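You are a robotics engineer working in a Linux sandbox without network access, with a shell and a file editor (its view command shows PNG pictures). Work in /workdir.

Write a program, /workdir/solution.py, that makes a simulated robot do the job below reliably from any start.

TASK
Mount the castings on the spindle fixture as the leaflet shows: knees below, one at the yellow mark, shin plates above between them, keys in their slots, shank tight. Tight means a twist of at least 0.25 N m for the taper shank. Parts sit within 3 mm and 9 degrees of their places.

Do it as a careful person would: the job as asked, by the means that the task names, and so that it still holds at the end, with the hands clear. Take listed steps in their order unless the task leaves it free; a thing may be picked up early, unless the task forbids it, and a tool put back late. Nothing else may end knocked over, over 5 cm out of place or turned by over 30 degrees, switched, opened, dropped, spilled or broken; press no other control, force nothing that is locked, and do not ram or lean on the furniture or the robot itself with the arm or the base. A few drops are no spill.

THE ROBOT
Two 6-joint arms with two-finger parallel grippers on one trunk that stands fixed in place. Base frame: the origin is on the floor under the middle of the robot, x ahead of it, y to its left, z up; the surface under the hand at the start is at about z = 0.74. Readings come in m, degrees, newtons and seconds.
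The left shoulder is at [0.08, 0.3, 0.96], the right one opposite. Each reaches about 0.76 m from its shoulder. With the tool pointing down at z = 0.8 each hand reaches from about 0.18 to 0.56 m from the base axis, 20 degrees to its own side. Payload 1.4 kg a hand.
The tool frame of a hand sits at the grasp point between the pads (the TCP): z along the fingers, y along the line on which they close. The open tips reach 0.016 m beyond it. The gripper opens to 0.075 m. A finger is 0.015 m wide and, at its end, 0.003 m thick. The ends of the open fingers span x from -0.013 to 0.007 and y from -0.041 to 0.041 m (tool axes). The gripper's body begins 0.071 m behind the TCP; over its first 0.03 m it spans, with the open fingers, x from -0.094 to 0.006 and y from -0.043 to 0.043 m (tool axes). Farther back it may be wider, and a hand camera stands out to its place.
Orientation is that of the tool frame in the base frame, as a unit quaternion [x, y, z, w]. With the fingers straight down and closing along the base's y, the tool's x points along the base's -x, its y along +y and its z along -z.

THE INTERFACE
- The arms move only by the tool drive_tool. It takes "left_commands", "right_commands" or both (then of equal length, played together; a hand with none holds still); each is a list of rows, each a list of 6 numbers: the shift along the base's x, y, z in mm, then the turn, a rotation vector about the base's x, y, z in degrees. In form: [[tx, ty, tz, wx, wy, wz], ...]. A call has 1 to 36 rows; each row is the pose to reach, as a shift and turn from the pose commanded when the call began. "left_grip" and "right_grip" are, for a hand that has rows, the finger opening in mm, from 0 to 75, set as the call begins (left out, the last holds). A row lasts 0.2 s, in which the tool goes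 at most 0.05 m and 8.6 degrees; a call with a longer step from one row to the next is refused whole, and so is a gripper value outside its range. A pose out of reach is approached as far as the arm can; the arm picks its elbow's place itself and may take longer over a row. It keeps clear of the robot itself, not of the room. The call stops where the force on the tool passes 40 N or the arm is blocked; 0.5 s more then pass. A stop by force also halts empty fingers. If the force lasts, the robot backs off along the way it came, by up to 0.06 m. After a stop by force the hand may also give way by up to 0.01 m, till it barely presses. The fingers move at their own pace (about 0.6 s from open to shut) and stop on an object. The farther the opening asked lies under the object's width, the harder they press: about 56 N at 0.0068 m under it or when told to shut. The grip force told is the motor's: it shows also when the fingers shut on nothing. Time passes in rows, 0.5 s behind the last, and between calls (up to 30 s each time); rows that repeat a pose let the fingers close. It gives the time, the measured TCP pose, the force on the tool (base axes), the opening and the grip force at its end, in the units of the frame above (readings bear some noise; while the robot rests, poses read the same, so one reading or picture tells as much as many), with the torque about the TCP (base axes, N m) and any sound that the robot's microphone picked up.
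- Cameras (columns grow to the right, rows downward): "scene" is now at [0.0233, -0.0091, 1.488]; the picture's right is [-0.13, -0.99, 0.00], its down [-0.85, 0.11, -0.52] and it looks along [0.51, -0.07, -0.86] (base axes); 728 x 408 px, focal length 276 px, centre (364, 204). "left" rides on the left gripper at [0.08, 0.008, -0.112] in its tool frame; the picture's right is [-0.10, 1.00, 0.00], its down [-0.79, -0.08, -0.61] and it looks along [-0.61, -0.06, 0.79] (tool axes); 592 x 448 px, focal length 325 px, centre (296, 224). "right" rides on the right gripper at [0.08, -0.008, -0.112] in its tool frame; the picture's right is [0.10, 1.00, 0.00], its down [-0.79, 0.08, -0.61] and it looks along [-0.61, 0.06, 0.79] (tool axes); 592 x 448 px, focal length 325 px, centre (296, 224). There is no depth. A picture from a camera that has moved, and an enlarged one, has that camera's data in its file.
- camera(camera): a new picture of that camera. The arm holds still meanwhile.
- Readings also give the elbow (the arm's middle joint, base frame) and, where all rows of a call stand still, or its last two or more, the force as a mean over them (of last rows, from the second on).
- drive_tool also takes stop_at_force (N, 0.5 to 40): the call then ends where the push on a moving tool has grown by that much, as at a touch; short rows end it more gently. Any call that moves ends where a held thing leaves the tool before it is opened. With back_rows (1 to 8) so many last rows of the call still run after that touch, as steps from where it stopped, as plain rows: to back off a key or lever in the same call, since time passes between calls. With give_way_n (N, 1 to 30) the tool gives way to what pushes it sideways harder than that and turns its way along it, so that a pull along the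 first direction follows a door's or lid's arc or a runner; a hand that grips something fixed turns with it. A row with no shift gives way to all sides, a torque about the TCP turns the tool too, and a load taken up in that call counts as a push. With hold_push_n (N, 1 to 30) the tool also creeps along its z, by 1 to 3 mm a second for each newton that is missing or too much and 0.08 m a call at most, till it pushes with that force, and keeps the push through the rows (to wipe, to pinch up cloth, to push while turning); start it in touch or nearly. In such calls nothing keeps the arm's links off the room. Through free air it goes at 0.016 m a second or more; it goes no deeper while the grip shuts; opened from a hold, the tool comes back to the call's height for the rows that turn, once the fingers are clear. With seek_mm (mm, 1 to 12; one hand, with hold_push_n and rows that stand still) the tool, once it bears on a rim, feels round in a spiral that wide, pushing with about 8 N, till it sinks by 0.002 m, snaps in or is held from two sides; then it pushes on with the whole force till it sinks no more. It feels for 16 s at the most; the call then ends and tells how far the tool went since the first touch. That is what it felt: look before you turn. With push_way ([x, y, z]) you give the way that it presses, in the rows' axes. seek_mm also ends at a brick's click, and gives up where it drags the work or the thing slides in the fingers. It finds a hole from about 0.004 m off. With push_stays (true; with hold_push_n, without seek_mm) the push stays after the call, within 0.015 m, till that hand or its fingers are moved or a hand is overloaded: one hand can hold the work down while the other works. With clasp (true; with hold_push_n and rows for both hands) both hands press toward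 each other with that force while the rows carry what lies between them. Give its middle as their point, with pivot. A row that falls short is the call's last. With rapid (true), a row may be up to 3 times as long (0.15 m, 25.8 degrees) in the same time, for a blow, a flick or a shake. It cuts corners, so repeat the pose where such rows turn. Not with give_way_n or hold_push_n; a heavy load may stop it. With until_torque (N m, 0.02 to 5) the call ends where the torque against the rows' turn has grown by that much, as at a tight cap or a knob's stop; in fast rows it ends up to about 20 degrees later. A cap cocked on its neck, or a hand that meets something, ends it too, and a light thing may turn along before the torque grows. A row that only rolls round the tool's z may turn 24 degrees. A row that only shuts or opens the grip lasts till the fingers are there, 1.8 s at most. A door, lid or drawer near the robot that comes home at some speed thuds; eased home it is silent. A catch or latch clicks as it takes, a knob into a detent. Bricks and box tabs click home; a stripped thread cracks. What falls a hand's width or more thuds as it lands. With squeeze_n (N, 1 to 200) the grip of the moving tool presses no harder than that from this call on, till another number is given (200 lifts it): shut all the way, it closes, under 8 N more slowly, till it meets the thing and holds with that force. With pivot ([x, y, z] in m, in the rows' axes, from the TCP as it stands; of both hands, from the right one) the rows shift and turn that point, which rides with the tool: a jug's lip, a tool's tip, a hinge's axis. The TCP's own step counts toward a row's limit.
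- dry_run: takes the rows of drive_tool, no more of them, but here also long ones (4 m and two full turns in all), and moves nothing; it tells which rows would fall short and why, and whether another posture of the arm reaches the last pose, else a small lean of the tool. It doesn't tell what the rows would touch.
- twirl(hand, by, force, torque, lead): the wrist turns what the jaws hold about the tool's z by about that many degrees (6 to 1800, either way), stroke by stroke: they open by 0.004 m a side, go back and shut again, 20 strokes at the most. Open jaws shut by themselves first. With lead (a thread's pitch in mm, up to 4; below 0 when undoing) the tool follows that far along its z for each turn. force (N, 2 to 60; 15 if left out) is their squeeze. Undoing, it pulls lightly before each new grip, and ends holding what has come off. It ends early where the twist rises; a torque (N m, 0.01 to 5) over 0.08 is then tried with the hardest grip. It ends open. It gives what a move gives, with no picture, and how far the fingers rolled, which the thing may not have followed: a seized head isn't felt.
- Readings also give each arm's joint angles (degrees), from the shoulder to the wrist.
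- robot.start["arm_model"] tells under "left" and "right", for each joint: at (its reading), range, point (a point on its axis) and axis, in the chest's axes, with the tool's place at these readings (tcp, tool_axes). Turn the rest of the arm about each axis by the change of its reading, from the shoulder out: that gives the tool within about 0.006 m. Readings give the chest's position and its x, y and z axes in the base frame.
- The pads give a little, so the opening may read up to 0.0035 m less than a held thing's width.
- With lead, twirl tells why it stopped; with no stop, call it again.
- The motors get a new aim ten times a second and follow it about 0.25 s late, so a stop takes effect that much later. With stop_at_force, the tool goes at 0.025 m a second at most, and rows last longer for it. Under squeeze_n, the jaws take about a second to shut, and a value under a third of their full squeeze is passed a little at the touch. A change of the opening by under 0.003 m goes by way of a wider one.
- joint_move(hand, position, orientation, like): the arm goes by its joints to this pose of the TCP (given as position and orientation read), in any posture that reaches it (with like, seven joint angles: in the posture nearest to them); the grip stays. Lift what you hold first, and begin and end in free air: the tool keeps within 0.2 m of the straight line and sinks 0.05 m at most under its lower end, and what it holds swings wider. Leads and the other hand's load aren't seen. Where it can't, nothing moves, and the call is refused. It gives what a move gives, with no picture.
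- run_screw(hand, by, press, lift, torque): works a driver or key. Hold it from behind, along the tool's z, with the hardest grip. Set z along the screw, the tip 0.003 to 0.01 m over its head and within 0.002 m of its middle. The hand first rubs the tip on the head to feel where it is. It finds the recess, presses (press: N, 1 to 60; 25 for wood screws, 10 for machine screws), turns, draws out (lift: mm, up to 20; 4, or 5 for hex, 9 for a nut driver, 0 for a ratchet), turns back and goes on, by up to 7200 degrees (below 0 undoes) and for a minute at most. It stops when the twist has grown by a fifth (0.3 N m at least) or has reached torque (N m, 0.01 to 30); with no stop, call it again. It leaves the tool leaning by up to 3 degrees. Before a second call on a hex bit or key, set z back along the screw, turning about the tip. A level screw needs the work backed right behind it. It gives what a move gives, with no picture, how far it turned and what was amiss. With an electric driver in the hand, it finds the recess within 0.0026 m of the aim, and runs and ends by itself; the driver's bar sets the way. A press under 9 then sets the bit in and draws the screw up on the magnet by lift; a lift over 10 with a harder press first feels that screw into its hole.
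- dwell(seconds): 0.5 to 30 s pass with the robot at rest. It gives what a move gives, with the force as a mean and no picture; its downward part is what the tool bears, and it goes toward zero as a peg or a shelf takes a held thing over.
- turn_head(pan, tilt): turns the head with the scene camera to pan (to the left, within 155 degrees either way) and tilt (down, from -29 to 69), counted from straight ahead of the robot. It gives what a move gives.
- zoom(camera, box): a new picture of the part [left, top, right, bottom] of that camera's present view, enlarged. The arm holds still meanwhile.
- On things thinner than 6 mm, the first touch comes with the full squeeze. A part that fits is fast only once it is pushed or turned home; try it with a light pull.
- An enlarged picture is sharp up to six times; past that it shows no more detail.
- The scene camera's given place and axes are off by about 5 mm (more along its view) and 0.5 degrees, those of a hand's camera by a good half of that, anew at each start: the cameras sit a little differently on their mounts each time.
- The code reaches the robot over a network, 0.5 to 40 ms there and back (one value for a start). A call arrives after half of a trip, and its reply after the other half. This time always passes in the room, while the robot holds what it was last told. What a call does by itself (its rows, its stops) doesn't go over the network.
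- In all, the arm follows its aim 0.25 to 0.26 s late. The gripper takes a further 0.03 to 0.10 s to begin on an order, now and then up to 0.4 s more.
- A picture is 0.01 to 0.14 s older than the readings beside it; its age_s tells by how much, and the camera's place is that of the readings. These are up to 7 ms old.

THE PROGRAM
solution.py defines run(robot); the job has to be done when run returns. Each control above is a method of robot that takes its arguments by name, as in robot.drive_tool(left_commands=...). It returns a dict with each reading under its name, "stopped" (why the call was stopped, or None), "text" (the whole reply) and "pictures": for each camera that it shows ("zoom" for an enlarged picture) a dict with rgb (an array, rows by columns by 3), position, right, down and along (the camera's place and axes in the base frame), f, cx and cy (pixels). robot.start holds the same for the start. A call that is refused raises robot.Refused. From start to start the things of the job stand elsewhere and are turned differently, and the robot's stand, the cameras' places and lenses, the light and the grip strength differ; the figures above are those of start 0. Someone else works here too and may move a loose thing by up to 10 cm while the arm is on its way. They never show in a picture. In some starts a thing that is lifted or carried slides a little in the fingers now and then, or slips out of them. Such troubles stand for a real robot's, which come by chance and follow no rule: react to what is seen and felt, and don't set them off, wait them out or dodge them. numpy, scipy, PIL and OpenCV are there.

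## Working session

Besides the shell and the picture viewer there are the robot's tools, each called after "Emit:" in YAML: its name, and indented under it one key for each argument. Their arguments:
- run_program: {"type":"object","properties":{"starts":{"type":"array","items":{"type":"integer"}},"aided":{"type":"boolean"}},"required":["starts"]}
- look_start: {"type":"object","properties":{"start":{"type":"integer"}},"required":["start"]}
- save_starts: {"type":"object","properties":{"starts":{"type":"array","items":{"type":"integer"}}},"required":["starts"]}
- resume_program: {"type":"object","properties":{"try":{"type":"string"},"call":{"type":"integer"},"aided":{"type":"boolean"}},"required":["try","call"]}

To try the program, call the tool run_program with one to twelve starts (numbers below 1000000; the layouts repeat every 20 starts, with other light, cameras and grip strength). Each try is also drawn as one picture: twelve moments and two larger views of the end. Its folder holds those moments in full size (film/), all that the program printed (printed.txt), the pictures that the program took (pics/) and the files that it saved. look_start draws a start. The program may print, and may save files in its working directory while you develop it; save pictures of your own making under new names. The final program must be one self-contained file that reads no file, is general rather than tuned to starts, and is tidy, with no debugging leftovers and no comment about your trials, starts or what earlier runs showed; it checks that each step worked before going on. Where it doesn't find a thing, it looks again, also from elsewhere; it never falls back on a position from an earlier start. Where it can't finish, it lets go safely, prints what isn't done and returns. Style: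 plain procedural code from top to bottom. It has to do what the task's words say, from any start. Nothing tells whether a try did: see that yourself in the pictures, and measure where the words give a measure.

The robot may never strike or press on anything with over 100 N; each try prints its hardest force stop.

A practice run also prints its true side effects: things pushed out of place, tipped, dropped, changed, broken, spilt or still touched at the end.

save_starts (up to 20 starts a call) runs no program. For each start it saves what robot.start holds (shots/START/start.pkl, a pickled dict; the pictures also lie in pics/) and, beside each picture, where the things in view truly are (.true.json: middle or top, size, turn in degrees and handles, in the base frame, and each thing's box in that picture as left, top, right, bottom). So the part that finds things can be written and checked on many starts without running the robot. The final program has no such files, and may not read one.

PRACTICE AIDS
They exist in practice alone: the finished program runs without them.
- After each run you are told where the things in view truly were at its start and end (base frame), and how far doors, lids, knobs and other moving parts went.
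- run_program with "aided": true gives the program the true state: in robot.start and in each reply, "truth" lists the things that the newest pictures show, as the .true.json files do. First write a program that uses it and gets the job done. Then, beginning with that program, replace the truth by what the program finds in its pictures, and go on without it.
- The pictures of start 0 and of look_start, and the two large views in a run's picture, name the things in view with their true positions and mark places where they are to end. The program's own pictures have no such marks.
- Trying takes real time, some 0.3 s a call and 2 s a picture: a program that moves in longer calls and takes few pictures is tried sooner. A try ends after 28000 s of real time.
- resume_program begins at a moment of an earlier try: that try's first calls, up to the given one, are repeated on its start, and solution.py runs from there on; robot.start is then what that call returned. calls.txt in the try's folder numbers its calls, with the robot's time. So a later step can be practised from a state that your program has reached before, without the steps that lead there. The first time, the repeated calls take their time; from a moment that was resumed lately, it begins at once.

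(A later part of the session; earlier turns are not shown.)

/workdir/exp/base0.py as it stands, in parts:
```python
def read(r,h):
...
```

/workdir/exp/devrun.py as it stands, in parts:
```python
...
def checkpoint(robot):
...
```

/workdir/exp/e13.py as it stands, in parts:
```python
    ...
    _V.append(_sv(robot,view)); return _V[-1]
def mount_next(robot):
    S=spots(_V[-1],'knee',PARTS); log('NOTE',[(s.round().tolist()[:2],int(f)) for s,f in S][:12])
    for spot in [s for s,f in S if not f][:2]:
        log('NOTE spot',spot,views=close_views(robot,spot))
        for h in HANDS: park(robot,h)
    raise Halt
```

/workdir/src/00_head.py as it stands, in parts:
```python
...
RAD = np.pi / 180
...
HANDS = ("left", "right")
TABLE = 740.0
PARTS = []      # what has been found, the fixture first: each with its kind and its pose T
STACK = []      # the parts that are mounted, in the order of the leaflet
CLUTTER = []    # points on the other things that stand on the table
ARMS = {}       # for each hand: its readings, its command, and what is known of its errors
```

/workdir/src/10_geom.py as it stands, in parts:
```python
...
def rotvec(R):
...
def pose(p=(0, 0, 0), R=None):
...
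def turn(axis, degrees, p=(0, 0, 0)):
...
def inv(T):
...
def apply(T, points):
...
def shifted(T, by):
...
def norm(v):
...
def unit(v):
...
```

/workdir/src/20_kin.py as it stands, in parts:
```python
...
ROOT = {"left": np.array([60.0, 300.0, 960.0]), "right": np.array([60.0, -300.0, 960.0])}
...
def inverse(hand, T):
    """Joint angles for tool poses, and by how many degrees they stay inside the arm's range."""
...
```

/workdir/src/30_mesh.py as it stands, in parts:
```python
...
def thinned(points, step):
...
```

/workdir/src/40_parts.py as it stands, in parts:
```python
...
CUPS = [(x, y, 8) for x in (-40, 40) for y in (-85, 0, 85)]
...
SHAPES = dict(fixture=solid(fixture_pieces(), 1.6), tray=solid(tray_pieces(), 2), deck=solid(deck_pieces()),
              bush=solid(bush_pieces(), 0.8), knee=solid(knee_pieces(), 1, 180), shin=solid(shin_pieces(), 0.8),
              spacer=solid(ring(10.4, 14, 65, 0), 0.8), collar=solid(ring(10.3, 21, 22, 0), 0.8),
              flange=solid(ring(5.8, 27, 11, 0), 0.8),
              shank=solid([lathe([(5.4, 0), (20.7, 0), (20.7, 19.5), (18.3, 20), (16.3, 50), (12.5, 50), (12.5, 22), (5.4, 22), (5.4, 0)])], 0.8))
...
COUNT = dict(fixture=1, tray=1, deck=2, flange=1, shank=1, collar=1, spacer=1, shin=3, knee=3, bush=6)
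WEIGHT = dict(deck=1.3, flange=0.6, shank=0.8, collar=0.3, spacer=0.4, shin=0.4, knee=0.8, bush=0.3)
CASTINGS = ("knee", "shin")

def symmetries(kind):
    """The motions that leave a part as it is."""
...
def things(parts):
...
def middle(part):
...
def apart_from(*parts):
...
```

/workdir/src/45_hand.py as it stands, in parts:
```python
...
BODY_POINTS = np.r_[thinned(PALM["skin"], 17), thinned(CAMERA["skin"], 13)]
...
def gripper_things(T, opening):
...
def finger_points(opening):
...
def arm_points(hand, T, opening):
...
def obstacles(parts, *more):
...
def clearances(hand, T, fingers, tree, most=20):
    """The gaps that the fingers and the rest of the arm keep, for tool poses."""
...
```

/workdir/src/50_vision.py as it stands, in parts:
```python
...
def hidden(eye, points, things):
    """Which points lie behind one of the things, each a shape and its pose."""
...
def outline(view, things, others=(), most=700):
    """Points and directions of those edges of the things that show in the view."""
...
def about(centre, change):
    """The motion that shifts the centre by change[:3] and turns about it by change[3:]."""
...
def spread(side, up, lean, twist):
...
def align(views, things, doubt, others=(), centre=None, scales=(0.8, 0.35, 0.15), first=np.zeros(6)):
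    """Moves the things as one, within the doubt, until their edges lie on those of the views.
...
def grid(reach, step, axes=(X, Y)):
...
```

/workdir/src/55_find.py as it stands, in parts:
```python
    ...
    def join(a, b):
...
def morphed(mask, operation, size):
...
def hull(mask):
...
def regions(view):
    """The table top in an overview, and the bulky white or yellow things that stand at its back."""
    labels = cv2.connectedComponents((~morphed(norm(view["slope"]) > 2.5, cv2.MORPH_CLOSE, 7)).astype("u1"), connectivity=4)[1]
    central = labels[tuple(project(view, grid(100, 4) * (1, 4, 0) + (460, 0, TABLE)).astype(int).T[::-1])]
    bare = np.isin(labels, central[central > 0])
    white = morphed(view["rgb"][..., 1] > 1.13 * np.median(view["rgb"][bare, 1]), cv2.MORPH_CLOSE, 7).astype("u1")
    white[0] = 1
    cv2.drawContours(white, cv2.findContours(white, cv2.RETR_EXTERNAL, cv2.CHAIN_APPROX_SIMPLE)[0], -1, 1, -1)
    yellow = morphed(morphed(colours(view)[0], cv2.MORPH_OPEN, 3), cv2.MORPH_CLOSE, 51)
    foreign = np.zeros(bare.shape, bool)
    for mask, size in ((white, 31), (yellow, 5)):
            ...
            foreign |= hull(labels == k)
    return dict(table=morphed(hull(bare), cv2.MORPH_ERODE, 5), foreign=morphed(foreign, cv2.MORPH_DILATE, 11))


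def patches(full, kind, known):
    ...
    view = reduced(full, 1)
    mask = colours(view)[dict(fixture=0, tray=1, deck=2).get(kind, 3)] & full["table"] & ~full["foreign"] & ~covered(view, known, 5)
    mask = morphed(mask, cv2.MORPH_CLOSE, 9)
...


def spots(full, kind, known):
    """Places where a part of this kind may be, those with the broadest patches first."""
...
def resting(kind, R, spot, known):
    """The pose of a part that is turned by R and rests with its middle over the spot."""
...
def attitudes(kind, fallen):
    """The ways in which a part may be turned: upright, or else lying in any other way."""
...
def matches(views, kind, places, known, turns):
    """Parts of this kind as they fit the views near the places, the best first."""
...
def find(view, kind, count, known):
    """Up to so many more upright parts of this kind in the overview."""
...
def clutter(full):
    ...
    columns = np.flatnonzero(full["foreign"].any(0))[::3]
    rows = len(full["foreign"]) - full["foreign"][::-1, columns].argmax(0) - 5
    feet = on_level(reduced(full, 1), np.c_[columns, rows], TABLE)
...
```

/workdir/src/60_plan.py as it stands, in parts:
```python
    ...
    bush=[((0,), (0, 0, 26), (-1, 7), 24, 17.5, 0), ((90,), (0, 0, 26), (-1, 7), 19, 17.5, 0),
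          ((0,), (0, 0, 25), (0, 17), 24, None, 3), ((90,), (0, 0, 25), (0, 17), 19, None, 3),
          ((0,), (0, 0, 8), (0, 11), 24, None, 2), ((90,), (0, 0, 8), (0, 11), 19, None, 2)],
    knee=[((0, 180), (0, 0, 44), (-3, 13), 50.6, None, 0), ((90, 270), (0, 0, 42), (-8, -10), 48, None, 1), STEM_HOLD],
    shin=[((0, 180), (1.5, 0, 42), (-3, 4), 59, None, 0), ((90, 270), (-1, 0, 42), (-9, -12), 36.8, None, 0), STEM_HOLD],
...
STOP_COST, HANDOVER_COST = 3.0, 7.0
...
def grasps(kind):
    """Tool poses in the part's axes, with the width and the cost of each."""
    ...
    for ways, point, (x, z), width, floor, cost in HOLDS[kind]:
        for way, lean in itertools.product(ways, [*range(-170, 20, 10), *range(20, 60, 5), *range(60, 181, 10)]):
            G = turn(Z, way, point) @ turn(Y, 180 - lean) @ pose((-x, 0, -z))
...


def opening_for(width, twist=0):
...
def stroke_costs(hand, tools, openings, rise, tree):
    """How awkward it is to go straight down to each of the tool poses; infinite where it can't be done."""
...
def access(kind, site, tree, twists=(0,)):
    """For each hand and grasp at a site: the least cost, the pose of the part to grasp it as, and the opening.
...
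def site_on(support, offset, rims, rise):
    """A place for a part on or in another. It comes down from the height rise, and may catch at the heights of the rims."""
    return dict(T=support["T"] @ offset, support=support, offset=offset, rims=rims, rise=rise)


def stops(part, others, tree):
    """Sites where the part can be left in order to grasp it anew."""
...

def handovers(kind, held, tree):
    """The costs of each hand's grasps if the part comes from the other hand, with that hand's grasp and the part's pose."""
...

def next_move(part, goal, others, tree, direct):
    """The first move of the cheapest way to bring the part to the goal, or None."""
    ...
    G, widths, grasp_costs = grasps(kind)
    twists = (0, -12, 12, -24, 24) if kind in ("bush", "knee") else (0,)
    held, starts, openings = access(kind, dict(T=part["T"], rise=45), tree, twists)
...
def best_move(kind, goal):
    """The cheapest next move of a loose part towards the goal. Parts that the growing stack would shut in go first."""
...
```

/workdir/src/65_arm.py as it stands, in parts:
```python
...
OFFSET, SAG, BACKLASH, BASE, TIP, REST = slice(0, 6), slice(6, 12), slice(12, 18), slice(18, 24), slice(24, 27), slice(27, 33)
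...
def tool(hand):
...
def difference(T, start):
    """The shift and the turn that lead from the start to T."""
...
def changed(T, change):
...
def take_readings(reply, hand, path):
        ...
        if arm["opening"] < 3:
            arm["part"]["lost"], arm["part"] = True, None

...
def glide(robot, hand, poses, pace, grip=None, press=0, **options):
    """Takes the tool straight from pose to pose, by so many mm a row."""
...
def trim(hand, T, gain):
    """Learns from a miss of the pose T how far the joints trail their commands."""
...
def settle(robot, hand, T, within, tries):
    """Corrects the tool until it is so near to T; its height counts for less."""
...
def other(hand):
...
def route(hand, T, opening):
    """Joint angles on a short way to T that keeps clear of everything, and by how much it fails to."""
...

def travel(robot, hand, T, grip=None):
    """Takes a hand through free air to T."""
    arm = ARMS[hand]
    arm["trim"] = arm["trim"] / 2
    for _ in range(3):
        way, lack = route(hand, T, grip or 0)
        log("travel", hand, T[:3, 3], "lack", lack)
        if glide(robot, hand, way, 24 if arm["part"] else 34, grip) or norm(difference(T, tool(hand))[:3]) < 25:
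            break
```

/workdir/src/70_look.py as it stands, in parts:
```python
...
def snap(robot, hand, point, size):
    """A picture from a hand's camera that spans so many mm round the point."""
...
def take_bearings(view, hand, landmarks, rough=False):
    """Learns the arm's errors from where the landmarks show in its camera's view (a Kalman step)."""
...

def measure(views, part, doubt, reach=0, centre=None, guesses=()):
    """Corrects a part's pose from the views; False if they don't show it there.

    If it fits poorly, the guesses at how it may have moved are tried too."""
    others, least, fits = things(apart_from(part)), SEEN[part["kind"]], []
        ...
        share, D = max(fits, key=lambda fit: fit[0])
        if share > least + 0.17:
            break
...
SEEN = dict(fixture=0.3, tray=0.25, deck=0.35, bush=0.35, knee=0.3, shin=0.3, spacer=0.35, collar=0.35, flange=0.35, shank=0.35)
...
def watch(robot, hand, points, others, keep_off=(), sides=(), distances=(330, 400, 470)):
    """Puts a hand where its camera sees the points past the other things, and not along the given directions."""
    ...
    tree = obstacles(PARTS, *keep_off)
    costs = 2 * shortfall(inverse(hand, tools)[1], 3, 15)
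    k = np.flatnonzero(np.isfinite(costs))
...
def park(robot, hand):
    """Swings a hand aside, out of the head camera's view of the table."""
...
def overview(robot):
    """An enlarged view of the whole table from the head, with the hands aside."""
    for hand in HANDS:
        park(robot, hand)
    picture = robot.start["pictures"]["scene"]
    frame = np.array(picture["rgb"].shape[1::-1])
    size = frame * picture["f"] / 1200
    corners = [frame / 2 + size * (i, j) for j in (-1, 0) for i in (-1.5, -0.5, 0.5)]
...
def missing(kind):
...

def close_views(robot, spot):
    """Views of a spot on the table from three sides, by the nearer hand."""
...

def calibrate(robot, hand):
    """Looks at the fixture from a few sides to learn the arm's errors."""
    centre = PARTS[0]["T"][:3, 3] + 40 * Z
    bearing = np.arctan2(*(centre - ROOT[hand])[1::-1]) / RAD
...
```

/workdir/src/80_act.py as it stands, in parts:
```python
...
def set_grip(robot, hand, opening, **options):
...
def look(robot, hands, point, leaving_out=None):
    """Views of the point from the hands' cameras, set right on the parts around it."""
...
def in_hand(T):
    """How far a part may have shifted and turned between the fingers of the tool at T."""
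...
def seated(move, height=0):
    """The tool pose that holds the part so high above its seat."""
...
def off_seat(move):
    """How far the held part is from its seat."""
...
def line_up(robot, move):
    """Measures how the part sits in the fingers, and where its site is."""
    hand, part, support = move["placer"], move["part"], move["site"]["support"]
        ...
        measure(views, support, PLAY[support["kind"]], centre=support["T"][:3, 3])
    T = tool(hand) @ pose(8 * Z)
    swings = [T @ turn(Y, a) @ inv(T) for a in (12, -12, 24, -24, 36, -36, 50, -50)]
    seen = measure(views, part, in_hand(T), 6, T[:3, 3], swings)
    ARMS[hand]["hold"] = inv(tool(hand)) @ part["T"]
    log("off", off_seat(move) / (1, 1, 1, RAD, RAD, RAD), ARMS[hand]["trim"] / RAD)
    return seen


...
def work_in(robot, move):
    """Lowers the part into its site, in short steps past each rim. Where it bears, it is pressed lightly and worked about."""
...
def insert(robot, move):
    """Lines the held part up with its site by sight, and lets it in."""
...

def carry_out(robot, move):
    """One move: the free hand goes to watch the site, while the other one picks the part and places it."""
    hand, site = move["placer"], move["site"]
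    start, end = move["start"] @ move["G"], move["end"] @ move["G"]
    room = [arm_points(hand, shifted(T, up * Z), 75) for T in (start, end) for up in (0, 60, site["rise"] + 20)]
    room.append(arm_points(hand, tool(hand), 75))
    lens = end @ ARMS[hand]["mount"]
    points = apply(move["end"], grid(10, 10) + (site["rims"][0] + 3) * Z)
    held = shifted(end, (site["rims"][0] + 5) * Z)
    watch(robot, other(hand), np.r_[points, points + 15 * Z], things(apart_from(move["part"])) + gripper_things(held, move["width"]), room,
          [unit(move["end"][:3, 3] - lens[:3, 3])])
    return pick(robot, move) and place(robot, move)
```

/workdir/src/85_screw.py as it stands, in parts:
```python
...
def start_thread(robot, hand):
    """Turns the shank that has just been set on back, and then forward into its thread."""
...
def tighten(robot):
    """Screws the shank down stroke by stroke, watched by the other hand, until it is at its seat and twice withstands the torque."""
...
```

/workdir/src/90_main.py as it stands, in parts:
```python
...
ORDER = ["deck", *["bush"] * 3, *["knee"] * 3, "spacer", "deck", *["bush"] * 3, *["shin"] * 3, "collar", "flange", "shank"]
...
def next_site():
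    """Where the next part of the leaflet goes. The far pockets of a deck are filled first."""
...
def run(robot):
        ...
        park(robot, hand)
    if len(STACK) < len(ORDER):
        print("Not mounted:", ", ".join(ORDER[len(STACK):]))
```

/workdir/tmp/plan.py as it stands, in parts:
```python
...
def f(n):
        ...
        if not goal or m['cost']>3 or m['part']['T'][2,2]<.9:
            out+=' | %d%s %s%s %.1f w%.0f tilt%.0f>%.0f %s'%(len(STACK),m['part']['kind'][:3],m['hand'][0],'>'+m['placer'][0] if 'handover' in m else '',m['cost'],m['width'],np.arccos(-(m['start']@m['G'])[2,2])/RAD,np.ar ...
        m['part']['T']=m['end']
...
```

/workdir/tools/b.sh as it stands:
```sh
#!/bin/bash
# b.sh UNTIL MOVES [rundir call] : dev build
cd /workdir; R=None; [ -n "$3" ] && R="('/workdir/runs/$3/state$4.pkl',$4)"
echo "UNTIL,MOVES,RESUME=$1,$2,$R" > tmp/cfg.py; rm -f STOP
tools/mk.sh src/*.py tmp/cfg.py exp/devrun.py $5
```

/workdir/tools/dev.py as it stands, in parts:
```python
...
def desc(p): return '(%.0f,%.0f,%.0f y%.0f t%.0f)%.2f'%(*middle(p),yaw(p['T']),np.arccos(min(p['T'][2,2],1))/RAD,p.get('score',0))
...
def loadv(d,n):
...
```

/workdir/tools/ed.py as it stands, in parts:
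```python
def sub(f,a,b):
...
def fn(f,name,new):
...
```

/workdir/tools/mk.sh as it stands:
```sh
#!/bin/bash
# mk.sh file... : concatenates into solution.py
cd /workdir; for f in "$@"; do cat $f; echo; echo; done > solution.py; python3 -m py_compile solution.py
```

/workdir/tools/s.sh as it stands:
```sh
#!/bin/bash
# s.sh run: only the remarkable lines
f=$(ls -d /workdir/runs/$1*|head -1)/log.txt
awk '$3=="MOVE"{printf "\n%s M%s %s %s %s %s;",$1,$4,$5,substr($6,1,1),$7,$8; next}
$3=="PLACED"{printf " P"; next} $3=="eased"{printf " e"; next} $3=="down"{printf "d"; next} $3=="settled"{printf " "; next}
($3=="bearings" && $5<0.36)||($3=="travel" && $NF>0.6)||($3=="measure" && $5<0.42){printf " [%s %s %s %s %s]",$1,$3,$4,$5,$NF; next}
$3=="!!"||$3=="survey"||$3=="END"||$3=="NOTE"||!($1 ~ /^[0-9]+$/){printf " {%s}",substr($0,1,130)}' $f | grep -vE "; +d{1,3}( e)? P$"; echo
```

```bash
cd /workdir && cat > tmp/t2.py <<'EOF'
exec(open('/workdir/tools/dev.py').read())
k=pickle.load(open(f'tmp/knee15.pkl','rb')); c=apply(k['T'],(0,0,42)); print(c)
for z in (13,20,27):
  o=[]
  for tw in (0,-12,-24,-35):
    best=(-99,)
    for way in (0,180):
      for lean in range(-180,180,2):
        T=about(c,np.r_[0,0,0,0,0,tw*RAD])@k['T']@turn(Z,way,(0,0,42))@turn(Y,180-lean)@pose((3,0,-z))
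        lo=min(apply(T,BODY_POINTS)[:,2].min()-2,apply(T,finger_points(70))[:,2].min()+1.5)-TABLE
        if lo>0: best=max(best,(round(float(inverse('left',T)[1]),1),int(np.arccos(-T[2,2])/RAD),int(T[2,0]>0)))
    o.append(best)
  print(z,o)
_,P,C=pickle.load(open(f'tmp/lay2.pkl','rb')); PARTS[:]=P+[pickle.load(open(f'tmp/knee2.pkl','rb'))]; CLUTTER[:]=[C]
for _ in range(12):
    site=next_site(); m=best_move(ORDER[len(STACK)],site)
    if not m: break
    print(len(STACK),m['hand'],desc(m['part']),'->',m['end'][:3,3],m['site'] is site,round(m['cost'],1)); m['part']['T']=m['end']
    if m['site'] is site: m['part']['mounted']=True; STACK.append(m['part'])
print(site['T'][:3,3],access('knee',site,obstacles(PARTS))[0].min(1))
EOF
timeout 100 python tmp/t2.py
```

```text
[762.61 320.64 763.18]
13 [(-7.0, 57, 0), (-0.3, 57, 0), (7.9, 57, 0), (10.3, 57, 0)]
20 [(-7.0, 59, 0), (6.2, 59, 0), (12.2, 59, 0), (14.2, 59, 0)]
27 [(-7.0, 61, 0), (10.4, 61, 0), (15.6, 61, 0), (17.5, 61, 0)]
0 right (550,-284,752 y119 t0)0.80 -> [ 552.3  -108.71  767.25] True 2.2
1 left (366,-19,757 y37 t0)0.67 -> [586.88 -49.   771.04] True 0.3
2 right (475,170,757 y138 t0)0.72 -> [ 586.72 -168.51  771.07] True 0.3
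3 right (385,-229,757 y9 t0)0.67 -> [ 483.3  -108.62  771.04] True 0.2
4 left (641,260,782 y-9 t0)0.77 -> [ 483.3  -108.61  788.34] False 4.3
4 right (483,-109,821 y-60 t0)0.77 -> [586.88 -49.   782.24] True 1.3
5 right (641,88,781 y7 t0)0.79 -> [ 483.3  -108.61  788.34] False 5.6
5 right (483,-109,821 y60 t0)0.79 -> [ 586.72 -168.51  782.27] True 1.3
[ 483.3  -108.62  782.24] [0.16 0.03]
```

```bash
cd /workdir && cat > tmp/t.py <<'EOF'
exec(open('/workdir/tools/ed.py').read())
sub('60','''knee=[((0, 180), (0, 0, 44), (-3, 13), 50.6, None, 0), ((90''','''knee=[((0, 180), (0, 0, 44), (-3, 13), 50.6, None, 0), ((0, 180), (0, 0, 42), (-3, 21), 50.6, None, 3),
          ((90''')
sub('60','[*range(-170, 20, 10), *range(20, 60, 5), *range(60, 181, 10)]','[*range(-170, -20, 10), *range(-20, 60, 5), *range(60, 181, 10)]')
sub('60','''twists = (0, -12, 12, -24, 24) if kind in ("bush", "knee") else (0,)''','''twists = (0, -12, 12, -24, 24, -34, 34)[:1 if kind not in ("bush", "knee") else 5 if direct else 7]''')
EOF
python tmp/t.py; cat > tmp/t2.py <<'EOF'
exec(open('/workdir/tools/dev.py').read())
G,W,_=grasps('knee'); print(len(G))
for n in (15,2):
  _,P,C=pickle.load(open(f'tmp/lay{n}.pkl','rb')); k=pickle.load(open(f'tmp/knee{n}.pkl','rb')); PARTS[:]=P+[k]; CLUTTER[:]=[C]; STACK[:]=[]
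  while len(STACK)<6:
    site=next_site(); m=best_move(ORDER[len(STACK)],site); m['part']['T']=m['end']
    if m['site'] is site: m['part']['mounted']=True; STACK.append(m['part'])
  ps=apart_from(k); tree=obstacles(ps)
  c,poses,op=access('knee',dict(T=k['T'],rise=45),tree,(0,-12,12,-24,24,-34,34))
  print(n,[(int(W[g]),round(c[0,g],1),int(np.arccos(-(poses[0,g]@G[g])[2,2])/RAD),int(np.arccos(-G[g,2,2])/RAD),int(G[g,2,0]>0)) for g in np.argsort(c[0])[:6] if np.isfinite(c[0,g])])
  S=stops(k,ps,tree); print(len(S),np.min([access('knee',s,tree)[0] for s in S],0)[0,np.argsort(c[0])[:6]], handovers('knee',c,tree)[0].min() if np.isfinite(c).any() else 0)
  print([desc(p) for p in PARTS if p['kind']=='knee'])
EOF
timeout 200 python tmp/t2.py | sed 's/np.float64//g'
```

```text
402
15 [(50, (11.7), 51, 10, 1)]
46 [0.33  inf  inf  inf  inf  inf] 18.672680387592308
['(536,61,815 y-120 t0)0.77', '(537,-59,815 y120 t0)0.75', '(769,326,759 y-136 t61)0.47']
2 [(50, (0.1), 27, 49, 1), (50, (0.1), 27, 49, 1), (50, (0.2), 37, 40, 1), (50, (0.5), 37, 40, 1), (50, (1.3), 57, 19, 1), (50, (1.4), 47, 30, 1)]
46 [inf inf inf inf inf inf] 7.05149256738989
['(587,-169,815 y120 t0)0.79', '(587,-49,815 y-120 t0)0.77', '(604,187,771 y21 t77)0.62']
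```

```bash
cd /workdir && cat > tmp/shares.py <<'EOF'
import glob,sys,collections,numpy as np
S=collections.defaultdict(list)
for pat in sys.argv[1:]:
  for f in glob.glob(f'/workdir/runs/{pat}*/log.txt'):
    L=[l.split() for l in open(f)]
    for a,b in zip(L,L[1:]):
        if len(a)>4 and a[2]=='measure' and len(b)>2: S[a[3],dict(pick='pick',off='held',PLACED='seat',measure='supp').get(b[2],'other')].append(float(a[4]))
for k in sorted({k for k,_ in S}):
    print(k,' '.join('%s n%d %s/%.2f'%(w,len(S[k,w]),','.join('%.2f'%x for x in sorted(S[k,w])[:3]),np.median(S[k,w])) for w in ('pick','held','seat','supp') if S[k,w]).replace('0.','.'))
EOF
python tmp/shares.py 013 014 017 020 021; cat > tmp/t2.py <<'EOF'
exec(open('/workdir/tools/dev.py').read())
# absent-at-seat shares
import re
for d in ('017_start1','017_start4'):
    L=[l.split() for l in open(f'runs/{d}/log.txt')]; last=None; out=''
    for a,b in zip(L,L[1:]):
        if len(b)>2 and b[2]=='off': last=a[-1][1:]
        if len(b)>2 and b[2]=='PLACED':
            p=loadv(d,a[-1][1:])['part']; o=loadv(d,last); PARTS[:]=apart_from(o['part']); R=[]
            log=lambda *a,**k: R.append(a[2])
            measure(o['views'],p,spread(1,1.5,1.5,4),5); out+=' %s%.2f'%(p['kind'][:3],R[0])
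    print(out.replace('0.','.'))
EOF
timeout 200 python tmp/t2.py
```

```text
bush pick n22 .70,.73,.73/.79 held n22 .57,.63,.64/.68 seat n22 .57,.59,.60/.67 supp n32 .53,.57,.57/.64
collar pick n3 .81,.82,.84/.82 held n3 .71,.74,.75/.74 seat n3 .74,.76,.79/.76
deck pick n8 .71,.71,.72/.72 held n7 .55,.58,.63/.64 seat n7 .62,.64,.68/.70 supp n21 .63,.65,.66/.70
flange pick n7 .70,.70,.71/.72 held n10 .18,.20,.24/.64 seat n6 .65,.66,.67/.67
knee pick n19 .48,.51,.52/.60 held n19 .50,.51,.52/.60 seat n19 .49,.51,.53/.56
shank pick n6 .70,.74,.76/.77 held n8 .66,.68,.70/.70 seat n5 .69,.71,.71/.71
shin pick n13 .64,.64,.66/.73 held n14 .51,.52,.52/.58 seat n13 .59,.61,.62/.66
spacer pick n3 .71,.72,.72/.72 held n6 .59,.60,.60/.60 seat n3 .53,.57,.73/.57
tray supp n1 .60/.60
 dec.09 bus.28 bus.27 bus.21 kne.20 kne.28 kne.22 kne.18 kne.21 kne.19 spa.00 dec.10 bus.23 bus.20 bus.26 shi.18 shi.15 shi.18 shi.17 col.17 fla.27
 dec.11 bus.26 bus.19 bus.23 kne.21 kne.27 kne.21 spa.14 dec.13 bus.24 bus.28 bus.33 shi.14 shi.15 shi.16 shi.18 shi.14 col.16
```

```bash
cd /workdir && cp -r src tmp/src_1740 && cat > tmp/t.py <<'EOF'
exec(open('/workdir/tools/ed.py').read())
import re
# ---- head
sub('00','ARMS = {} ','SHUNNED = []    # the hands and grasps that have failed on the present step\nARMS = {} ')
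# ---- find
sub('55','''    return dict(table=morphed(hull(bare), cv2.MORPH_ERODE, 5), foreign=morphed(foreign, cv2.MORPH_DILATE, 11))''',
'''    return dict(table=morphed(hull(bare), cv2.MORPH_ERODE, 5) & ~morphed(foreign, cv2.MORPH_DILATE, 11), foreign=foreign)''')
sub('55','The table top in an overview, and the bulky','The free table top in an overview, and the bulky')
sub('55','& full["table"] & ~full["foreign"] &','& full.get("table", True) &')
sub('55','.argmax(0) - 5','.argmax(0)')
# ---- plan
fn('60','stops','''
def free_places(part, tree):
    """Places on the table with room for the part, the handiest first."""
    need, ahead = SHAPES[part["kind"]]["radius"] + 15, PARTS[0]["T"][0, 3]
    points = grid(300, 20) + (ahead - 120, 0, TABLE)
    points = points[(points[:, 0] > ahead - 160) & (points[:, 0] < ahead + 40)]
    room = np.minimum(tree.query(points + 8 * Z)[0], need + 40)
    merit, places = np.where(room > need, 3 * room - abs(points[:, 1]) - points[:, 0], -np.inf), []
    while len(places) < 3 and np.isfinite(merit.max()):
        places.append(points[merit.argmax()])
        merit[norm(points - places[-1]) < 70] = -np.inf
    return places


def on_table(T):
    return dict(T=T, support=None, rims=[0], rise=45)


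def stops(part, tree):
    """Sites where the part can be left upright in order to grasp it anew."""
    if part["kind"] not in CASTINGS:
        return [on_table(turn(Z, a, place)) for place in free_places(part, tree) for a in (0, 45, 90, 135)]
    others = apart_from(part)
    holes = [(other, cup, 15) for other in others if other["kind"] == "tray" for cup in CUPS]
    holes += [(other, (0, 0, 17.3), 16.7) for other in STACK if other["kind"] == "bush"]
    taken = [middle(other) for other in others if other["kind"] in CASTINGS]
    free = [hole for hole in holes if all(norm(point - apply(hole[0]["T"], hole[1]) - 25 * Z) > 58 for point in taken)]
    return [site_on(support, turn(Z, a, point), [depth], 45) for support, point, depth in free
            for a in range(0, 360, 30) if a % 180 or support["kind"] == "tray"]
''')
sub('60','support=support, offset=offset, ','support=support, ')
fn('60','next_move','''
def next_move(part, goal, direct):
    """The first move of the cheapest way to bring the part to the goal, or None."""
    kind, tree = part["kind"], obstacles(apart_from(part))
    G, widths, grasp_costs = grasps(kind)
    grasp_costs = np.tile(grasp_costs.astype(float), (2, 1))
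    for hand, failed in SHUNNED:
        grasp_costs[HANDS.index(hand)] += 2 * (norm(rotvec(G @ inv(failed))) < 22 * RAD)
    twists = (0, -12, 12, -24, 24, -34, 34)[:1 if kind not in ("bush", "knee") else 5 if direct else 7]
    held, starts, openings = access(kind, on_table(part["T"]), tree, twists)
    if not np.isfinite(held).any():
        return None
    options, holds = [(*access(kind, goal, tree)[:2], goal)], [(held + grasp_costs, None)]
    if not direct:
        between = [(*access(kind, site, tree)[:2], site) for site in stops(part, tree)]
        for _ in range(3):
            onward = np.min([costs for costs, _, _ in options], 0) + grasp_costs
            options[1:] = [(costs + STOP_COST + (costs + onward).min(), poses, site) for costs, poses, site in between]
    onward = np.array([costs for costs, _, _ in options])
    while not direct and len(holds) < 3 and holds[-1][0].min() + HANDOVER_COST + 3 < min((costs + onward).min() for costs, _ in holds):
        costs, ways = handovers(kind, holds[-1][0])
        holds.append((costs + grasp_costs, ways))
    total = np.array([costs + onward for costs, _ in holds])
    if not np.isfinite(total).any():
        return None
    count, k, h, g = np.unravel_index(total.argmin(), total.shape)
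    move = dict(cost=total.min(), part=part, site=options[k][2], end=options[k][1][h, g], placer=HANDS[h], grips=[])
    for _, ways in holds[count::-1]:
        before, T = ways[h, g] if ways else (None, starts[h, g])
        move["grips"].insert(0, dict(hand=HANDS[h], G=G[g], T=T, width=widths[g], opening=opening_for(widths[g]) if ways else openings[h, g]))
        h, g = 1 - h, before
    return move
''')
sub('60','def handovers(kind, held, tree):','def handovers(kind, held):')
fn('60','best_move','''
def on_spindle(part):
    return norm(apply(inv(PARTS[0]["T"]), middle(part))[:2]) < 9


def best_move(kind, goal):
    """The cheapest next move of a loose part towards the goal. Parts that the growing stack would shut in go first."""
    loose = [part for part in PARTS if part["kind"] == kind and not part.get("mounted")]
    loose = list(filter(on_spindle, loose)) or loose
    close = [norm(part["T"][:2, 3] - PARTS[0]["T"][:2, 3]) < 110 + SHAPES[kind]["radius"] for part in loose]
    moves = []
    for urgent, direct in itertools.product((True, False), repeat=2):
        moves += filter(None, [next_move(part, goal, direct or on_spindle(part)) for part, is_close in zip(loose, close) if is_close == urgent])
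        if any(move["cost"] < (STOP_COST + 2 if direct else 12) for move in moves):
            break
    return min(moves, key=lambda move: move["cost"], default=None)
''')
# ---- arm
fn('65','travel','''
def travel(robot, hand, T, grip=None):
    """Takes a hand through free air to T. False if it doesn't get there, or loses what it holds."""
    arm, load = ARMS[hand], ARMS[hand]["part"]
    arm["trim"] = arm["trim"] / 2
    for _ in range(3):
        way, lack = route(hand, T, grip or 0)
        log("travel", hand, T[:3, 3], "lack", lack)
        if glide(robot, hand, way, 24 if load else 34, grip) or arm["part"] is not load or norm(difference(T, tool(hand))[:3]) < 25:
            return arm["part"] is load
        glide(robot, hand, [shifted(tool(hand), 40 * Z - 30 * unit(tool(hand)[:3, 3] - ROOT[hand]))], 15)
    return False
''')
sub('65','arm["part"]["lost"], arm["part"] = True, None','arm["part"]["lost"], arm["part"] = "dropped", None')
# ---- look
s=open('/workdir/src/70_look.py').read(); s=re.sub(r'\nSEEN = .*\n\n','',s); open('/workdir/src/70_look.py','w').write(s)
sub('40','CASTINGS = ','SEEN = dict.fromkeys(COUNT, 0.42) | dict(tray=0.3, knee=0.36, shin=0.38)     # the least share of its edges that a part shows\nCASTINGS = ')
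sub('70','centre=None, guesses=()):','centre=None, guesses=(), ample=0.12):')
sub('70','least + 0.17','least + ample')
sub('70','If it fits poorly, the guesses','Unless it fits amply well, the guesses')
fn('70','survey','''
def survey(robot, view=None, doubted=None):
    """Checks the loose parts from the head camera, and finds those that stand elsewhere now, except of a doubted kind."""
    view = view or overview(robot)
    PARTS[:] = [part for part in PARTS if not part.get("lost")]
    for part in [part for part in PARTS if not part.get("mounted")]:
        others = apart_from(part)
        if hidden(view["T"][:3, 3], outline(view, things([part]), (), 200)[0], things(others)).mean() < 0.5:
            if align([view], things([part]), spread(2, 0.3, 0.2, 3), things(others), scales=(1.3, 0.7, 0.7))[1] < SEEN[part["kind"]]:
                PARTS[:] = others
    for kind in COUNT:
        PARTS.extend(find(view, kind, missing(kind) * (kind != doubted), PARTS))
    log("survey", [(kind, missing(kind)) for kind in COUNT if missing(kind)], views=[view])
    return view
''')
fn('70','close_views','''
def wide_view(robot, hand, spot, sides=()):
    """A hand's view of the surroundings of a spot, from another side than those given."""
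    park(robot, other(hand))
    watch(robot, hand, grid(25, 25) + spot, things(PARTS), (), sides, (260, 320, 400))
    view = snap(robot, hand, spot, 450)
    take_bearings(view, hand, PARTS)
    return view


def close_views(robot, spot, size):
    """Views of a spot from three sides, by the nearer hand."""
    hand, views = HANDS[int(spot[1] < 0)], []
    for _ in range(3):
        wide_view(robot, hand, spot, [unit(spot - view["T"][:3, 3]) for view in views])
        views.append(snap(robot, hand, spot, size))
    return views


def hiding_places(robot, view, kind):
    """Where a missing part may be: at what the overview leaves unexplained, or behind the stack."""
    places = spots(view, kind, PARTS)[:8]
    yield from places[:1]
    if places:
        fits = matches([view], kind, places, PARTS, attitudes(kind, False) + attitudes(kind, True))
        yield from [middle(fit) for k, fit in enumerate(fits) if all(norm(middle(fit) - middle(better)) > 30 for better in fits[:k])][:2]
    behind = PARTS[0]["T"][:3, 3] + (70, 0, 20)
    for hand in HANDS:
        seen = spots(wide_view(robot, hand, behind, [X]), kind, PARTS)
        yield from [spot for spot in seen if norm(spot - behind) < 150 and norm(np.concatenate(CLUTTER) - spot).min() > 25][:2]
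    yield from places[1:5]


def hunt(robot, view, kind):
    """Looks closely at place after place for a missing part, standing or fallen."""
    visited = []
    for spot in hiding_places(robot, view, kind):
        if all(norm(spot - before) > 20 for before in visited):
            visited.append(spot)
            views = close_views(robot, spot, 90 + 2 * SHAPES[kind]["radius"])
            part = max((matches(views, kind, [spot], PARTS, attitudes(kind, fallen))[0] for fallen in (False, True)), key=lambda fit: fit["score"])
            log("NOTE hunt", kind, spot, part["score"], middle(part), part["T"][2, 2], views=views)
            if part["score"] > SEEN[kind] + 0.1 * (kind not in CASTINGS):
                PARTS.append(part)
                measure(views, part, spread(2, 2, 3, 3), guesses=[part["T"] @ turn(Z, 180) @ inv(part["T"])], ample=1)
                return True
    return False


def find_missing(robot, view):
    for kind in COUNT:
        while missing(kind) and kind != "tray" and hunt(robot, view, kind):
            pass
''')
# ---- act
fn('80','pick','''
def close_on(robot, grip, T, back):
    """Brings the open fingers to T and shuts them. If they miss the part, they go back the way they came."""
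    hand = grip["hand"]
    glide(robot, hand, [shifted(T, 35 * back), T], 10)
    settle(robot, hand, T, 1.5, 3)
    log("pick off", difference(tool(hand), T)[:3])
    if norm(difference(tool(hand), T)[:3]) < 5:
        set_grip(robot, hand, 0)
        log("width", ARMS[hand]["opening"], grip["width"], difference(tool(hand), T)[:3])
        if -5 < ARMS[hand]["opening"] - grip["width"] < 3:
            return True
        set_grip(robot, hand, grip["opening"])
    glide(robot, hand, [shifted(T, 45 * back)], 10)
    return False


def way_out(hand, T):
    """Tool poses that lift the held part by 45 mm, sideways out from under whatever hangs over it."""
    arm = ARMS[hand]
    tree = obstacles(apart_from(arm["part"]))
    points = apply(T, np.r_[finger_points(arm["opening"]), BODY_POINTS, apply(arm["hold"], thinned(SHAPES[arm["part"]["kind"]]["skin"], 4))])

    def cost(via):
        path = np.r_[np.linspace(0 * via, via, 5)[1:], np.linspace(via, (*via[:2], 45), 8)[1:]]
        gaps = tree.query(points + path[:, None], distance_upper_bound=3)[0]
        return np.maximum(3 - gaps, 0).sum(1) @ norm(np.diff(path, axis=0, prepend=0)) + 5 * norm(via[:2])

    via = 22 * Z if cost(22 * Z) < 40 else min((grid(36, 9)[:, None] + np.outer((4, 11, 22), Z)).reshape(-1, 3), key=cost)
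    if via[:2].any(): log("NOTE way out", via, cost(via), cost(22 * Z))
    return [shifted(T, via), shifted(T, (*via[:2], 45))]


def pick(robot, part, grip):
    """Grasps the part and lifts it, unless it is on the spindle already."""
    hand, arm = grip["hand"], ARMS[grip["hand"]]
    grasp = inv(part["T"]) @ grip["T"] @ grip["G"]
    hover = shifted(part["T"] @ grasp, 45 * Z)
    if not travel(robot, hand, hover, grip["opening"]):
        return False
    trim(hand, hover, 0.5)
    if not (measure(look(robot, [hand], middle(part)), part, spread(4, 0.5, 0.5, 8), 8) and close_on(robot, grip, part["T"] @ grasp, Z)):
        part["lost"] = not on_spindle(part)
        return False
    T = part["T"] @ grasp
    arm.update(part=part, hold=inv(grip["G"]), width=arm["opening"])
    if not on_spindle(part):
        glide(robot, hand, way_out(hand, T), 8)
        log("lifted", part["kind"], difference(tool(hand), shifted(T, 45 * Z))[:3], arm["trim"] / RAD)
    return arm["part"] is part


def hand_over(robot, part, grip):
    """Passes the part to the other hand in the air."""
    taker, giver, T = grip["hand"], other(grip["hand"]), grip["T"] @ grip["G"]
    park(robot, taker)
    if not (travel(robot, giver, grip["T"] @ inv(ARMS[giver]["hold"])) and travel(robot, taker, T @ pose(-110 * Z), grip["opening"])):
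        return False
    for distance in (50, 30):
        glide(robot, taker, [T @ pose(-distance * Z)], 12)
        settle(robot, taker, T @ pose(-distance * Z), 2.5, 1)
        if not (ARMS[giver]["part"] and meet(robot, giver)):
            return False
        T = part["T"] @ grip["G"]
    if not close_on(robot, grip, T, -T[:3, 2]):
        return False
    release(robot, giver, -60 * tool(giver)[:3, 2])
    ARMS[taker].update(part=part, hold=inv(grip["G"]), width=ARMS[taker]["opening"])
    glide(robot, taker, [T @ pose(-40 * Z)], 12)
    return ARMS[taker]["part"] is part
''')
fn('80','in_hand','''
def measure_hold(views, hand):
    """Measures how the part has shifted and swung between the fingers."""
    arm, T = ARMS[hand], tool(hand) @ pose(8 * Z)
    doubt = block_diag(T[:3, :3], T[:3, :3]) @ np.diag([3, 1, 3, 1.5 * RAD, 6 * RAD, 1.5 * RAD])
    swings = [T @ turn(Y, a) @ inv(T) for a in (12, -12, 24, -24, 36, -36, 50, -50)]
    seen = measure(views, arm["part"], doubt, 6, T[:3, 3], swings)
    arm["hold"] = inv(tool(hand)) @ arm["part"]["T"]
    return seen


def meet(robot, giver):
    """Both hands look at the part that one of them holds, and the other takes its bearings from it."""
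    part = ARMS[giver]["part"]
    own, facing = (snap(robot, hand, middle(part), 150) for hand in (giver, other(giver)))
    measure_hold([own], giver)
    ARMS[other(giver)]["doubt"][REST, REST] += spread(2.5, 2.5, 0.5, 0.5) ** 2
    take_bearings(facing, other(giver), [part])
    return measure_hold([own, facing], giver)
''')
sub('80','''    T = tool(hand) @ pose(8 * Z)
    swings = [T @ turn(Y, a) @ inv(T) for a in (12, -12, 24, -24, 36, -36, 50, -50)]
    seen = measure(views, part, in_hand(T), 6, T[:3, 3], swings)
    ARMS[hand]["hold"] = inv(tool(hand)) @ part["T"]
    log("off", off_seat(move) / (1, 1, 1, RAD, RAD, RAD), ARMS[hand]["trim"] / RAD)
    return seen
''','''    seen = measure_hold(views, hand)
    log("off", off_seat(move) / (1, 1, 1, RAD, RAD, RAD), ARMS[hand]["trim"] / RAD)
    if norm(rotvec(ARMS[hand]["hold"] @ move["grips"][-1]["G"])) < 8 * RAD:
        return seen
    tools = np.array([seated(move, 2), seated(move, move["site"]["rims"][0] + 5)])
    gaps = clearances(hand, tools, finger_points(ARMS[hand]["width"] + 8), obstacles(apart_from(part)))
    log("NOTE swung", rotvec(ARMS[hand]["hold"] @ move["grips"][-1]["G"]) / RAD, np.min(gaps), inverse(hand, tools)[1].min())
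    return seen and np.min(gaps) > 2 and inverse(hand, tools)[1].min() > -3
''')
sub('80','"""Measures how the part sits in the fingers, and where its site is."""','"""Measures how the part sits in the fingers, and where its site is. False if it can\'t go in as it is held."""')
fn('80','release','''
def release(robot, hand, away=40 * Z):
    """Lets go where the hand is, and draws it away."""
    T = tool(hand)
    glide(robot, hand, [T], 4)
    ARMS[hand]["part"] = None
    glide(robot, hand, [T], 4, min(ARMS[hand]["width"] + 14, 75))
    glide(robot, hand, [shifted(T, away)], 10)
''')
fn('80','place','''
def sits(robot, move, wanted):
    """Looks where the part has come to rest, and tells whether that is where it is wanted."""
    part, support = move["part"], move["site"]["support"]
    left_at, part["T"] = part["T"] @ inv(wanted), wanted
    how = dict(part=part, doubt=spread(1, 1.5, 1.5, 4), reach=5, guesses=[left_at])
    if not (measure(look(robot, HANDS if support else [move["placer"]], middle(part), part), **how)
            or measure(close_views(robot, middle(part), 200), **how)):
        part["lost"] = "dropped"
        return False
    part["lost"] = False
    off = difference(part["T"], wanted)
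    log("PLACED", part["kind"], off[:3], off[3:] / RAD)
    if norm(off[:3]) > 2.5 or norm(off[3:5] if len(symmetries(part["kind"])) > 3 else off[3:]) > 7 * RAD:
        return False
    if support is PARTS[0]:
        part["T"] = changed(wanted, off * (0, 0, 0, 0, 0, 1))
    return True


def place(robot, move):
    """Brings the held part to its site and lets go of it there. If it doesn't go in at all, the hand keeps it."""
    hand, part, site, arm = move["placer"], move["part"], move["site"], ARMS[move["placer"]]
    move["seat"] = inv(site["support"]["T"]) @ move["end"] if site["support"] else move["end"]
    if not (on_spindle(part) and site["support"] is PARTS[0]):
        if not travel(robot, hand, seated(move, site["rise"])):
            return False
        trim(hand, seated(move, site["rise"]), 0.7)
    if not insert(robot, move) and arm["part"]:
        if not site["support"]:
            work_in(robot, move)
        elif off_seat(move)[2] > site["rims"][0] - 4:
            glide(robot, hand, [shifted(tool(hand), 25 * Z)], 8)
            return False
    if arm["part"] and part["kind"] == "shank" and site["support"]:
        start_thread(robot, hand)
    release(robot, hand)
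    return sits(robot, move, seated(move) @ arm["hold"])


def watch_site(robot, move, tools):
    """Sends the free hand to watch the site, clear of these poses of the other one."""
    hand, site, grip = move["placer"], move["site"], move["grips"][-1]
    end = move["end"] @ grip["G"]
    room = [arm_points(hand, shifted(T, up * Z), 75) for T in (*tools, end) for up in (0, 60, site["rise"] + 20)]
    points = apply(move["end"], grid(10, 10) + (site["rims"][0] + 3) * Z)
    around = things(apart_from(move["part"])) + gripper_things(shifted(end, (site["rims"][0] + 5) * Z), grip["width"])
    own_side = unit(move["end"][:3, 3] - (end @ ARMS[hand]["mount"])[:3, 3])
    watch(robot, other(hand), np.r_[points, points + 15 * Z], around, [*room, arm_points(hand, tool(hand), 75)], [own_side])


def put_aside(robot, hand, upright):
    """Sets the held part down where there is room: upright at a stop, or else on the table as it is held."""
    arm, part = ARMS[hand], ARMS[hand]["part"]
    tree, grip = obstacles(apart_from(part)), dict(G=inv(arm["hold"]), width=arm["width"])
    turns = [(turn(Z, a) @ turn(Y, lean) @ arm["hold"])[:3, :3] for a in range(-90, 91, 30) for lean in (180, 160, 140)]
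    sites = stops(part, tree) if upright else [on_table(resting(part["kind"], R, spot, [])) for spot in free_places(part, tree) for R in turns]
    ends = [(site, site["T"] @ S) for site in sites for S in symmetries(part["kind"])[:None if upright else 1]]
    tools = np.array([T @ grip["G"] for _, T in ends]).reshape(-1, 4, 4)
    costs = stroke_costs(hand, tools, np.full(len(tools), opening_for(arm["width"])), 45, tree)
    log("NOTE aside", upright, costs.min(initial=99))
    if np.isfinite(costs).any():
        site, end = ends[costs.argmin()]
        move = dict(part=part, placer=hand, site=site, end=end, grips=[grip])
        watch_site(robot, move, [])
        place(robot, move)
''')
fn('80','carry_out','''
def carry_out(robot, move):
    """One move: a part is picked, passed from hand to hand if need be, and placed while the free hand watches."""
    part, (first, *later) = move["part"], move["grips"]
    if later:
        park(robot, other(first["hand"]))
    else:
        watch_site(robot, move, [first["T"] @ first["G"]])
    done = pick(robot, part, first) and all(hand_over(robot, part, grip) for grip in later)
    if done and later:
        watch_site(robot, move, [])
    done = done and place(robot, move)
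    for hand, upright in itertools.product(HANDS, (True, False)):
        if ARMS[hand]["part"]:
            put_aside(robot, hand, upright)
    return done
''')
fn('90','mount_next','''
def mount_next(robot):
    """Brings the next part to its site, by way of stops if need be. Whatever is in doubt is looked for again."""
    kind, dead_ends = ORDER[len(STACK)], 0
    stale = COUNT[kind] > 2 and kind != ORDER[len(STACK) - 1]
    SHUNNED.clear()
    for _ in range(14):
        checkpoint(robot)
        lost = {part.get("lost") for part in PARTS}
        if stale or any(lost):
            find_missing(robot, survey(robot, doubted=kind if "dropped" in lost or len(SHUNNED) > 1 or dead_ends else None))
        site = next_site()
        move = best_move(kind, site)
        stale = move is None
        if move is None:
            log("NOTE no move", kind)
            dead_ends += 1
            for part in PARTS:
                part["lost"] = part["kind"] == kind and not part.get("mounted")
        else:
            log("MOVE", len(STACK), kind, ">".join(g["hand"][0] for g in move["grips"]), "goal" if move["site"] is site else "stop", move["cost"], move["grips"][0]["width"], middle(move["part"]), "tilt", np.arccos(-(move["end"] @ move["grips"][-1]["G"])[2, 2]) / RAD)
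            if not carry_out(robot, move):
                log("NOTE failed")
                SHUNNED.extend((grip["hand"], grip["G"]) for grip in move["grips"])
            elif move["site"] is site:
                move["part"]["mounted"] = True
                STACK.append(move["part"])
                return True
        if dead_ends > 2 or any(ARMS[hand]["part"] for hand in HANDS):
            break
    return False
''')
sub('90','''            calibrate(robot, hand)
''','''            calibrate(robot, hand)
        find_missing(robot, view)
''')
sub('90','''        pass
    for hand in HANDS:
        park(robot, hand)
    if len(STACK) < len(ORDER):
        print("Not mounted:", ", ".join(ORDER[len(STACK):]))''','''        pass
    if len(STACK) < len(ORDER):
        print("Not mounted:", ", ".join(ORDER[len(STACK):]))
    elif not tighten(robot):
        print("Not done: the shank isn't tight.")
    for hand in HANDS:
        if ARMS[hand]["part"]:
            put_aside(robot, hand, False)
        park(robot, hand)''')
EOF
python tmp/t.py && sed -i "s/m\['hand'\]\[0\],'>'+m\['placer'\]\[0\] if 'handover' in m else '',m\['cost'\],m\['width'\],np.arccos(-(m\['start'\]@m\['G'\])\[2,2\])\/RAD,np.arccos(-(m\['end'\]@m.get('handover',m)\['G'\])\[2,2\])\/RAD/'>'.join(g['hand'][0] for g in m['grips']),'',m['cost'],m['grips'][0]['width'],np.arccos(-(m['grips'][0]['T']@m['grips'][0]['G'])[2,2])\/RAD,np.arccos(-(m['end']@m['grips'][-1]['G'])[2,2])\/RAD/" tmp/plan.py && sed -i 's/substr(\$6,1,1)/$6/' tools/s.sh && timeout 500 python tmp/plan.py 0 2 13 15
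```

```text
0: | 0dec r 5.7 w18 tilt15>15 table | 4kne l 4.5 w51 tilt30>30 bush | 5kne l 4.4 w51 tilt35>35 bush | 6kne l>r 8.1 w10 tilt21>45 goal | 9bus r 3.6 w24 tilt40>40 goal | 12shi l 3.3 w37 tilt30>30 bush (57s)
2: | 4kne l 4.3 w51 tilt35>35 bush | 5kne r 5.6 w51 tilt60>60 bush | 6kne r 11.0 w51 tilt62>15 bush NONE bush (29s)
13: | 4kne l 4.3 w51 tilt30>30 bush | 5kne l 8.3 w51 tilt30>30 bush | 5kne l 4.1 w48 tilt70>70 goal | 6kne l>r 8.2 w10 tilt22>45 goal | 12shi l 3.3 w37 tilt20>20 bush (50s)
15: | 4kne l 7.7 w51 tilt30>30 bush | 4kne r 4.7 w51 tilt30>30 bush | 5kne l 4.3 w51 tilt30>30 bush | 6kne l 18.1 w51 tilt51>10 bush | 12shi l 3.4 w37 tilt15>15 bush (54s)
```

```bash
cd /workdir && cat > tmp/t2.py <<'EOF'
exec(open('/workdir/tools/dev.py').read())
G,W,_=grasps('bush')
for n in (2,16):
    _,P,C=pickle.load(open(f'tmp/lay{n}.pkl','rb')); k=max([p for p in P if p['kind']=='bush'],key=lambda p:p['T'][0,3]); print(desc(k),'clutter',C[norm(C-middle(k)).argmin()])
    P=[p for p in P if p['kind']!='knee' and p is not k]
    for name,cl,ps in (('all',[C],P),('noclutter',[],P),('notray',[C],P[:1]),('none',[],P[:1])):
        CLUTTER[:]=cl; c,poses,op=access('bush',on_table(k['T']),obstacles(ps),(0,-12,12,-24,24,-34,34))
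        print(n,name,[(int(W[g]),round(c[0,g],1),int(np.arccos(-(poses[0,g]@G[g])[2,2])/RAD+.5),int(G[g,2,0]>0),int(op[0,g])) for g in np.argsort(c[0])[:4] if np.isfinite(c[0,g])])
    CLUTTER[:]=[C]; tree=obstacles(P); R=[]
    for tw in (0,-12,12,-24,24,-34,34):
      for S in symmetries('bush'):
        T=about(middle(k),np.r_[0,0,0,0,0,tw*RAD])@k['T']@S@G; room=np.minimum(inverse('left',T)[1],inverse('left',pose(45*Z)@T)[1]); f,b=clearances('left',T,finger_points(opening_for(W,tw)),tree)
        R+=[(round(min(room[g],f[g]-2.5,b[g]-6),1),tw,int(W[g]),int(np.arccos(-G[g,2,2])/RAD+.5),int(G[g,2,0]>0),round(room[g],1),round(f[g],1),round(b[g],1)) for g in range(len(G))]
    print(sorted(R)[-4:])
EOF
timeout 100 python tmp/t2.py | sed 's/np.float64//g'
```

```text
(765,158,757 y93 t0)0.75 clutter [789.38  65.   752.  ]
2 all []
2 noclutter []
2 notray [(19, (3.5), 60, 0, 35), (19, (8.8), 60, 0, 43)]
2 none [(19, (3.5), 60, 0, 35), (19, (8.8), 60, 0, 43)]
[((-3.7), 0, 19, 60, 0, (5.0), (20.0), (2.3)), ((-3.6), -24, 19, 60, 0, (6.8), (20.0), (2.4)), ((-3.5), -12, 19, 60, 0, (7.9), (20.0), (2.5)), ((-2.3), -12, 19, 55, 0, (-2.3), (20.0), (8.7))]
(758,173,757 y11 t0)0.85 clutter [761.3   91.31 758.  ]
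16 all [(24, (6.8), 55, 0, 48)]
16 noclutter [(24, (6.8), 55, 0, 48)]
16 notray [(24, (3.3), 60, 0, 40), (24, (4.8), 55, 0, 48), (24, (9.7), 55, 0, 56)]
16 none [(24, (3.3), 60, 0, 40), (24, (4.8), 55, 0, 48), (24, (9.7), 55, 0, 56)]
[((-1.5), -12, 24, 55, 0, (-1.5), (20.0), (5.8)), ((-0.3), -34, 24, 55, 0, (2.8), (20.0), (5.7)), ((2.1), -24, 24, 55, 0, (5.3), (20.0), (8.1)), ((4.1), -12, 24, 55, 0, (4.1), (20.0), (10.1))]
```

```bash
cd /workdir && cat > tmp/t.py <<'EOF'
exec(open('/workdir/tools/ed.py').read())
fn('60','shortfall','''
def shortfall(value, scant, ample):
    """A cost that is 0 for an ample value and 1 for a scant one, and soon grows without bound below that."""
    lack = np.maximum((ample - value) / (ample - scant), 0)
    return np.where(lack > 1.2, np.inf, lack ** 2 + 20 * np.maximum(lack - 1, 0))
''')
sub('60','*range(-20, 60, 5), *range(60, 181, 10)]','*range(-20, 60, 5), 57.5, *range(60, 181, 10)]')
sub('60','''          ((0,), (0, 0, 25), (0, 17), 24, None, 3),''','''          ((0,), (0, 0, 30), (0, 12), 24, 24, 4), ((90,), (0, 0, 30), (0, 12), 19, 24, 4),
          ((0,), (0, 0, 25), (0, 17), 24, None, 3),''')
EOF
python tmp/t.py && timeout 500 python tmp/plan.py 2 8; tools/b.sh 99 99 "" ""
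```

```text
2: | 4kne l 4.3 w51 tilt35>35 bush | 5kne r 5.6 w51 tilt60>60 bush | 6kne r 11.0 w51 tilt62>15 bush | 11bus l 20.6 w19 tilt58>58 goal | 12shi l 3.7 w59 tilt58>58 bush (51s)
8: | 4kne l 5.5 w48 tilt5>5 bush | 10bus r 7.1 w19 tilt58>58 goal | 11bus l 9.3 w24 tilt45>45 goal (47s)
```

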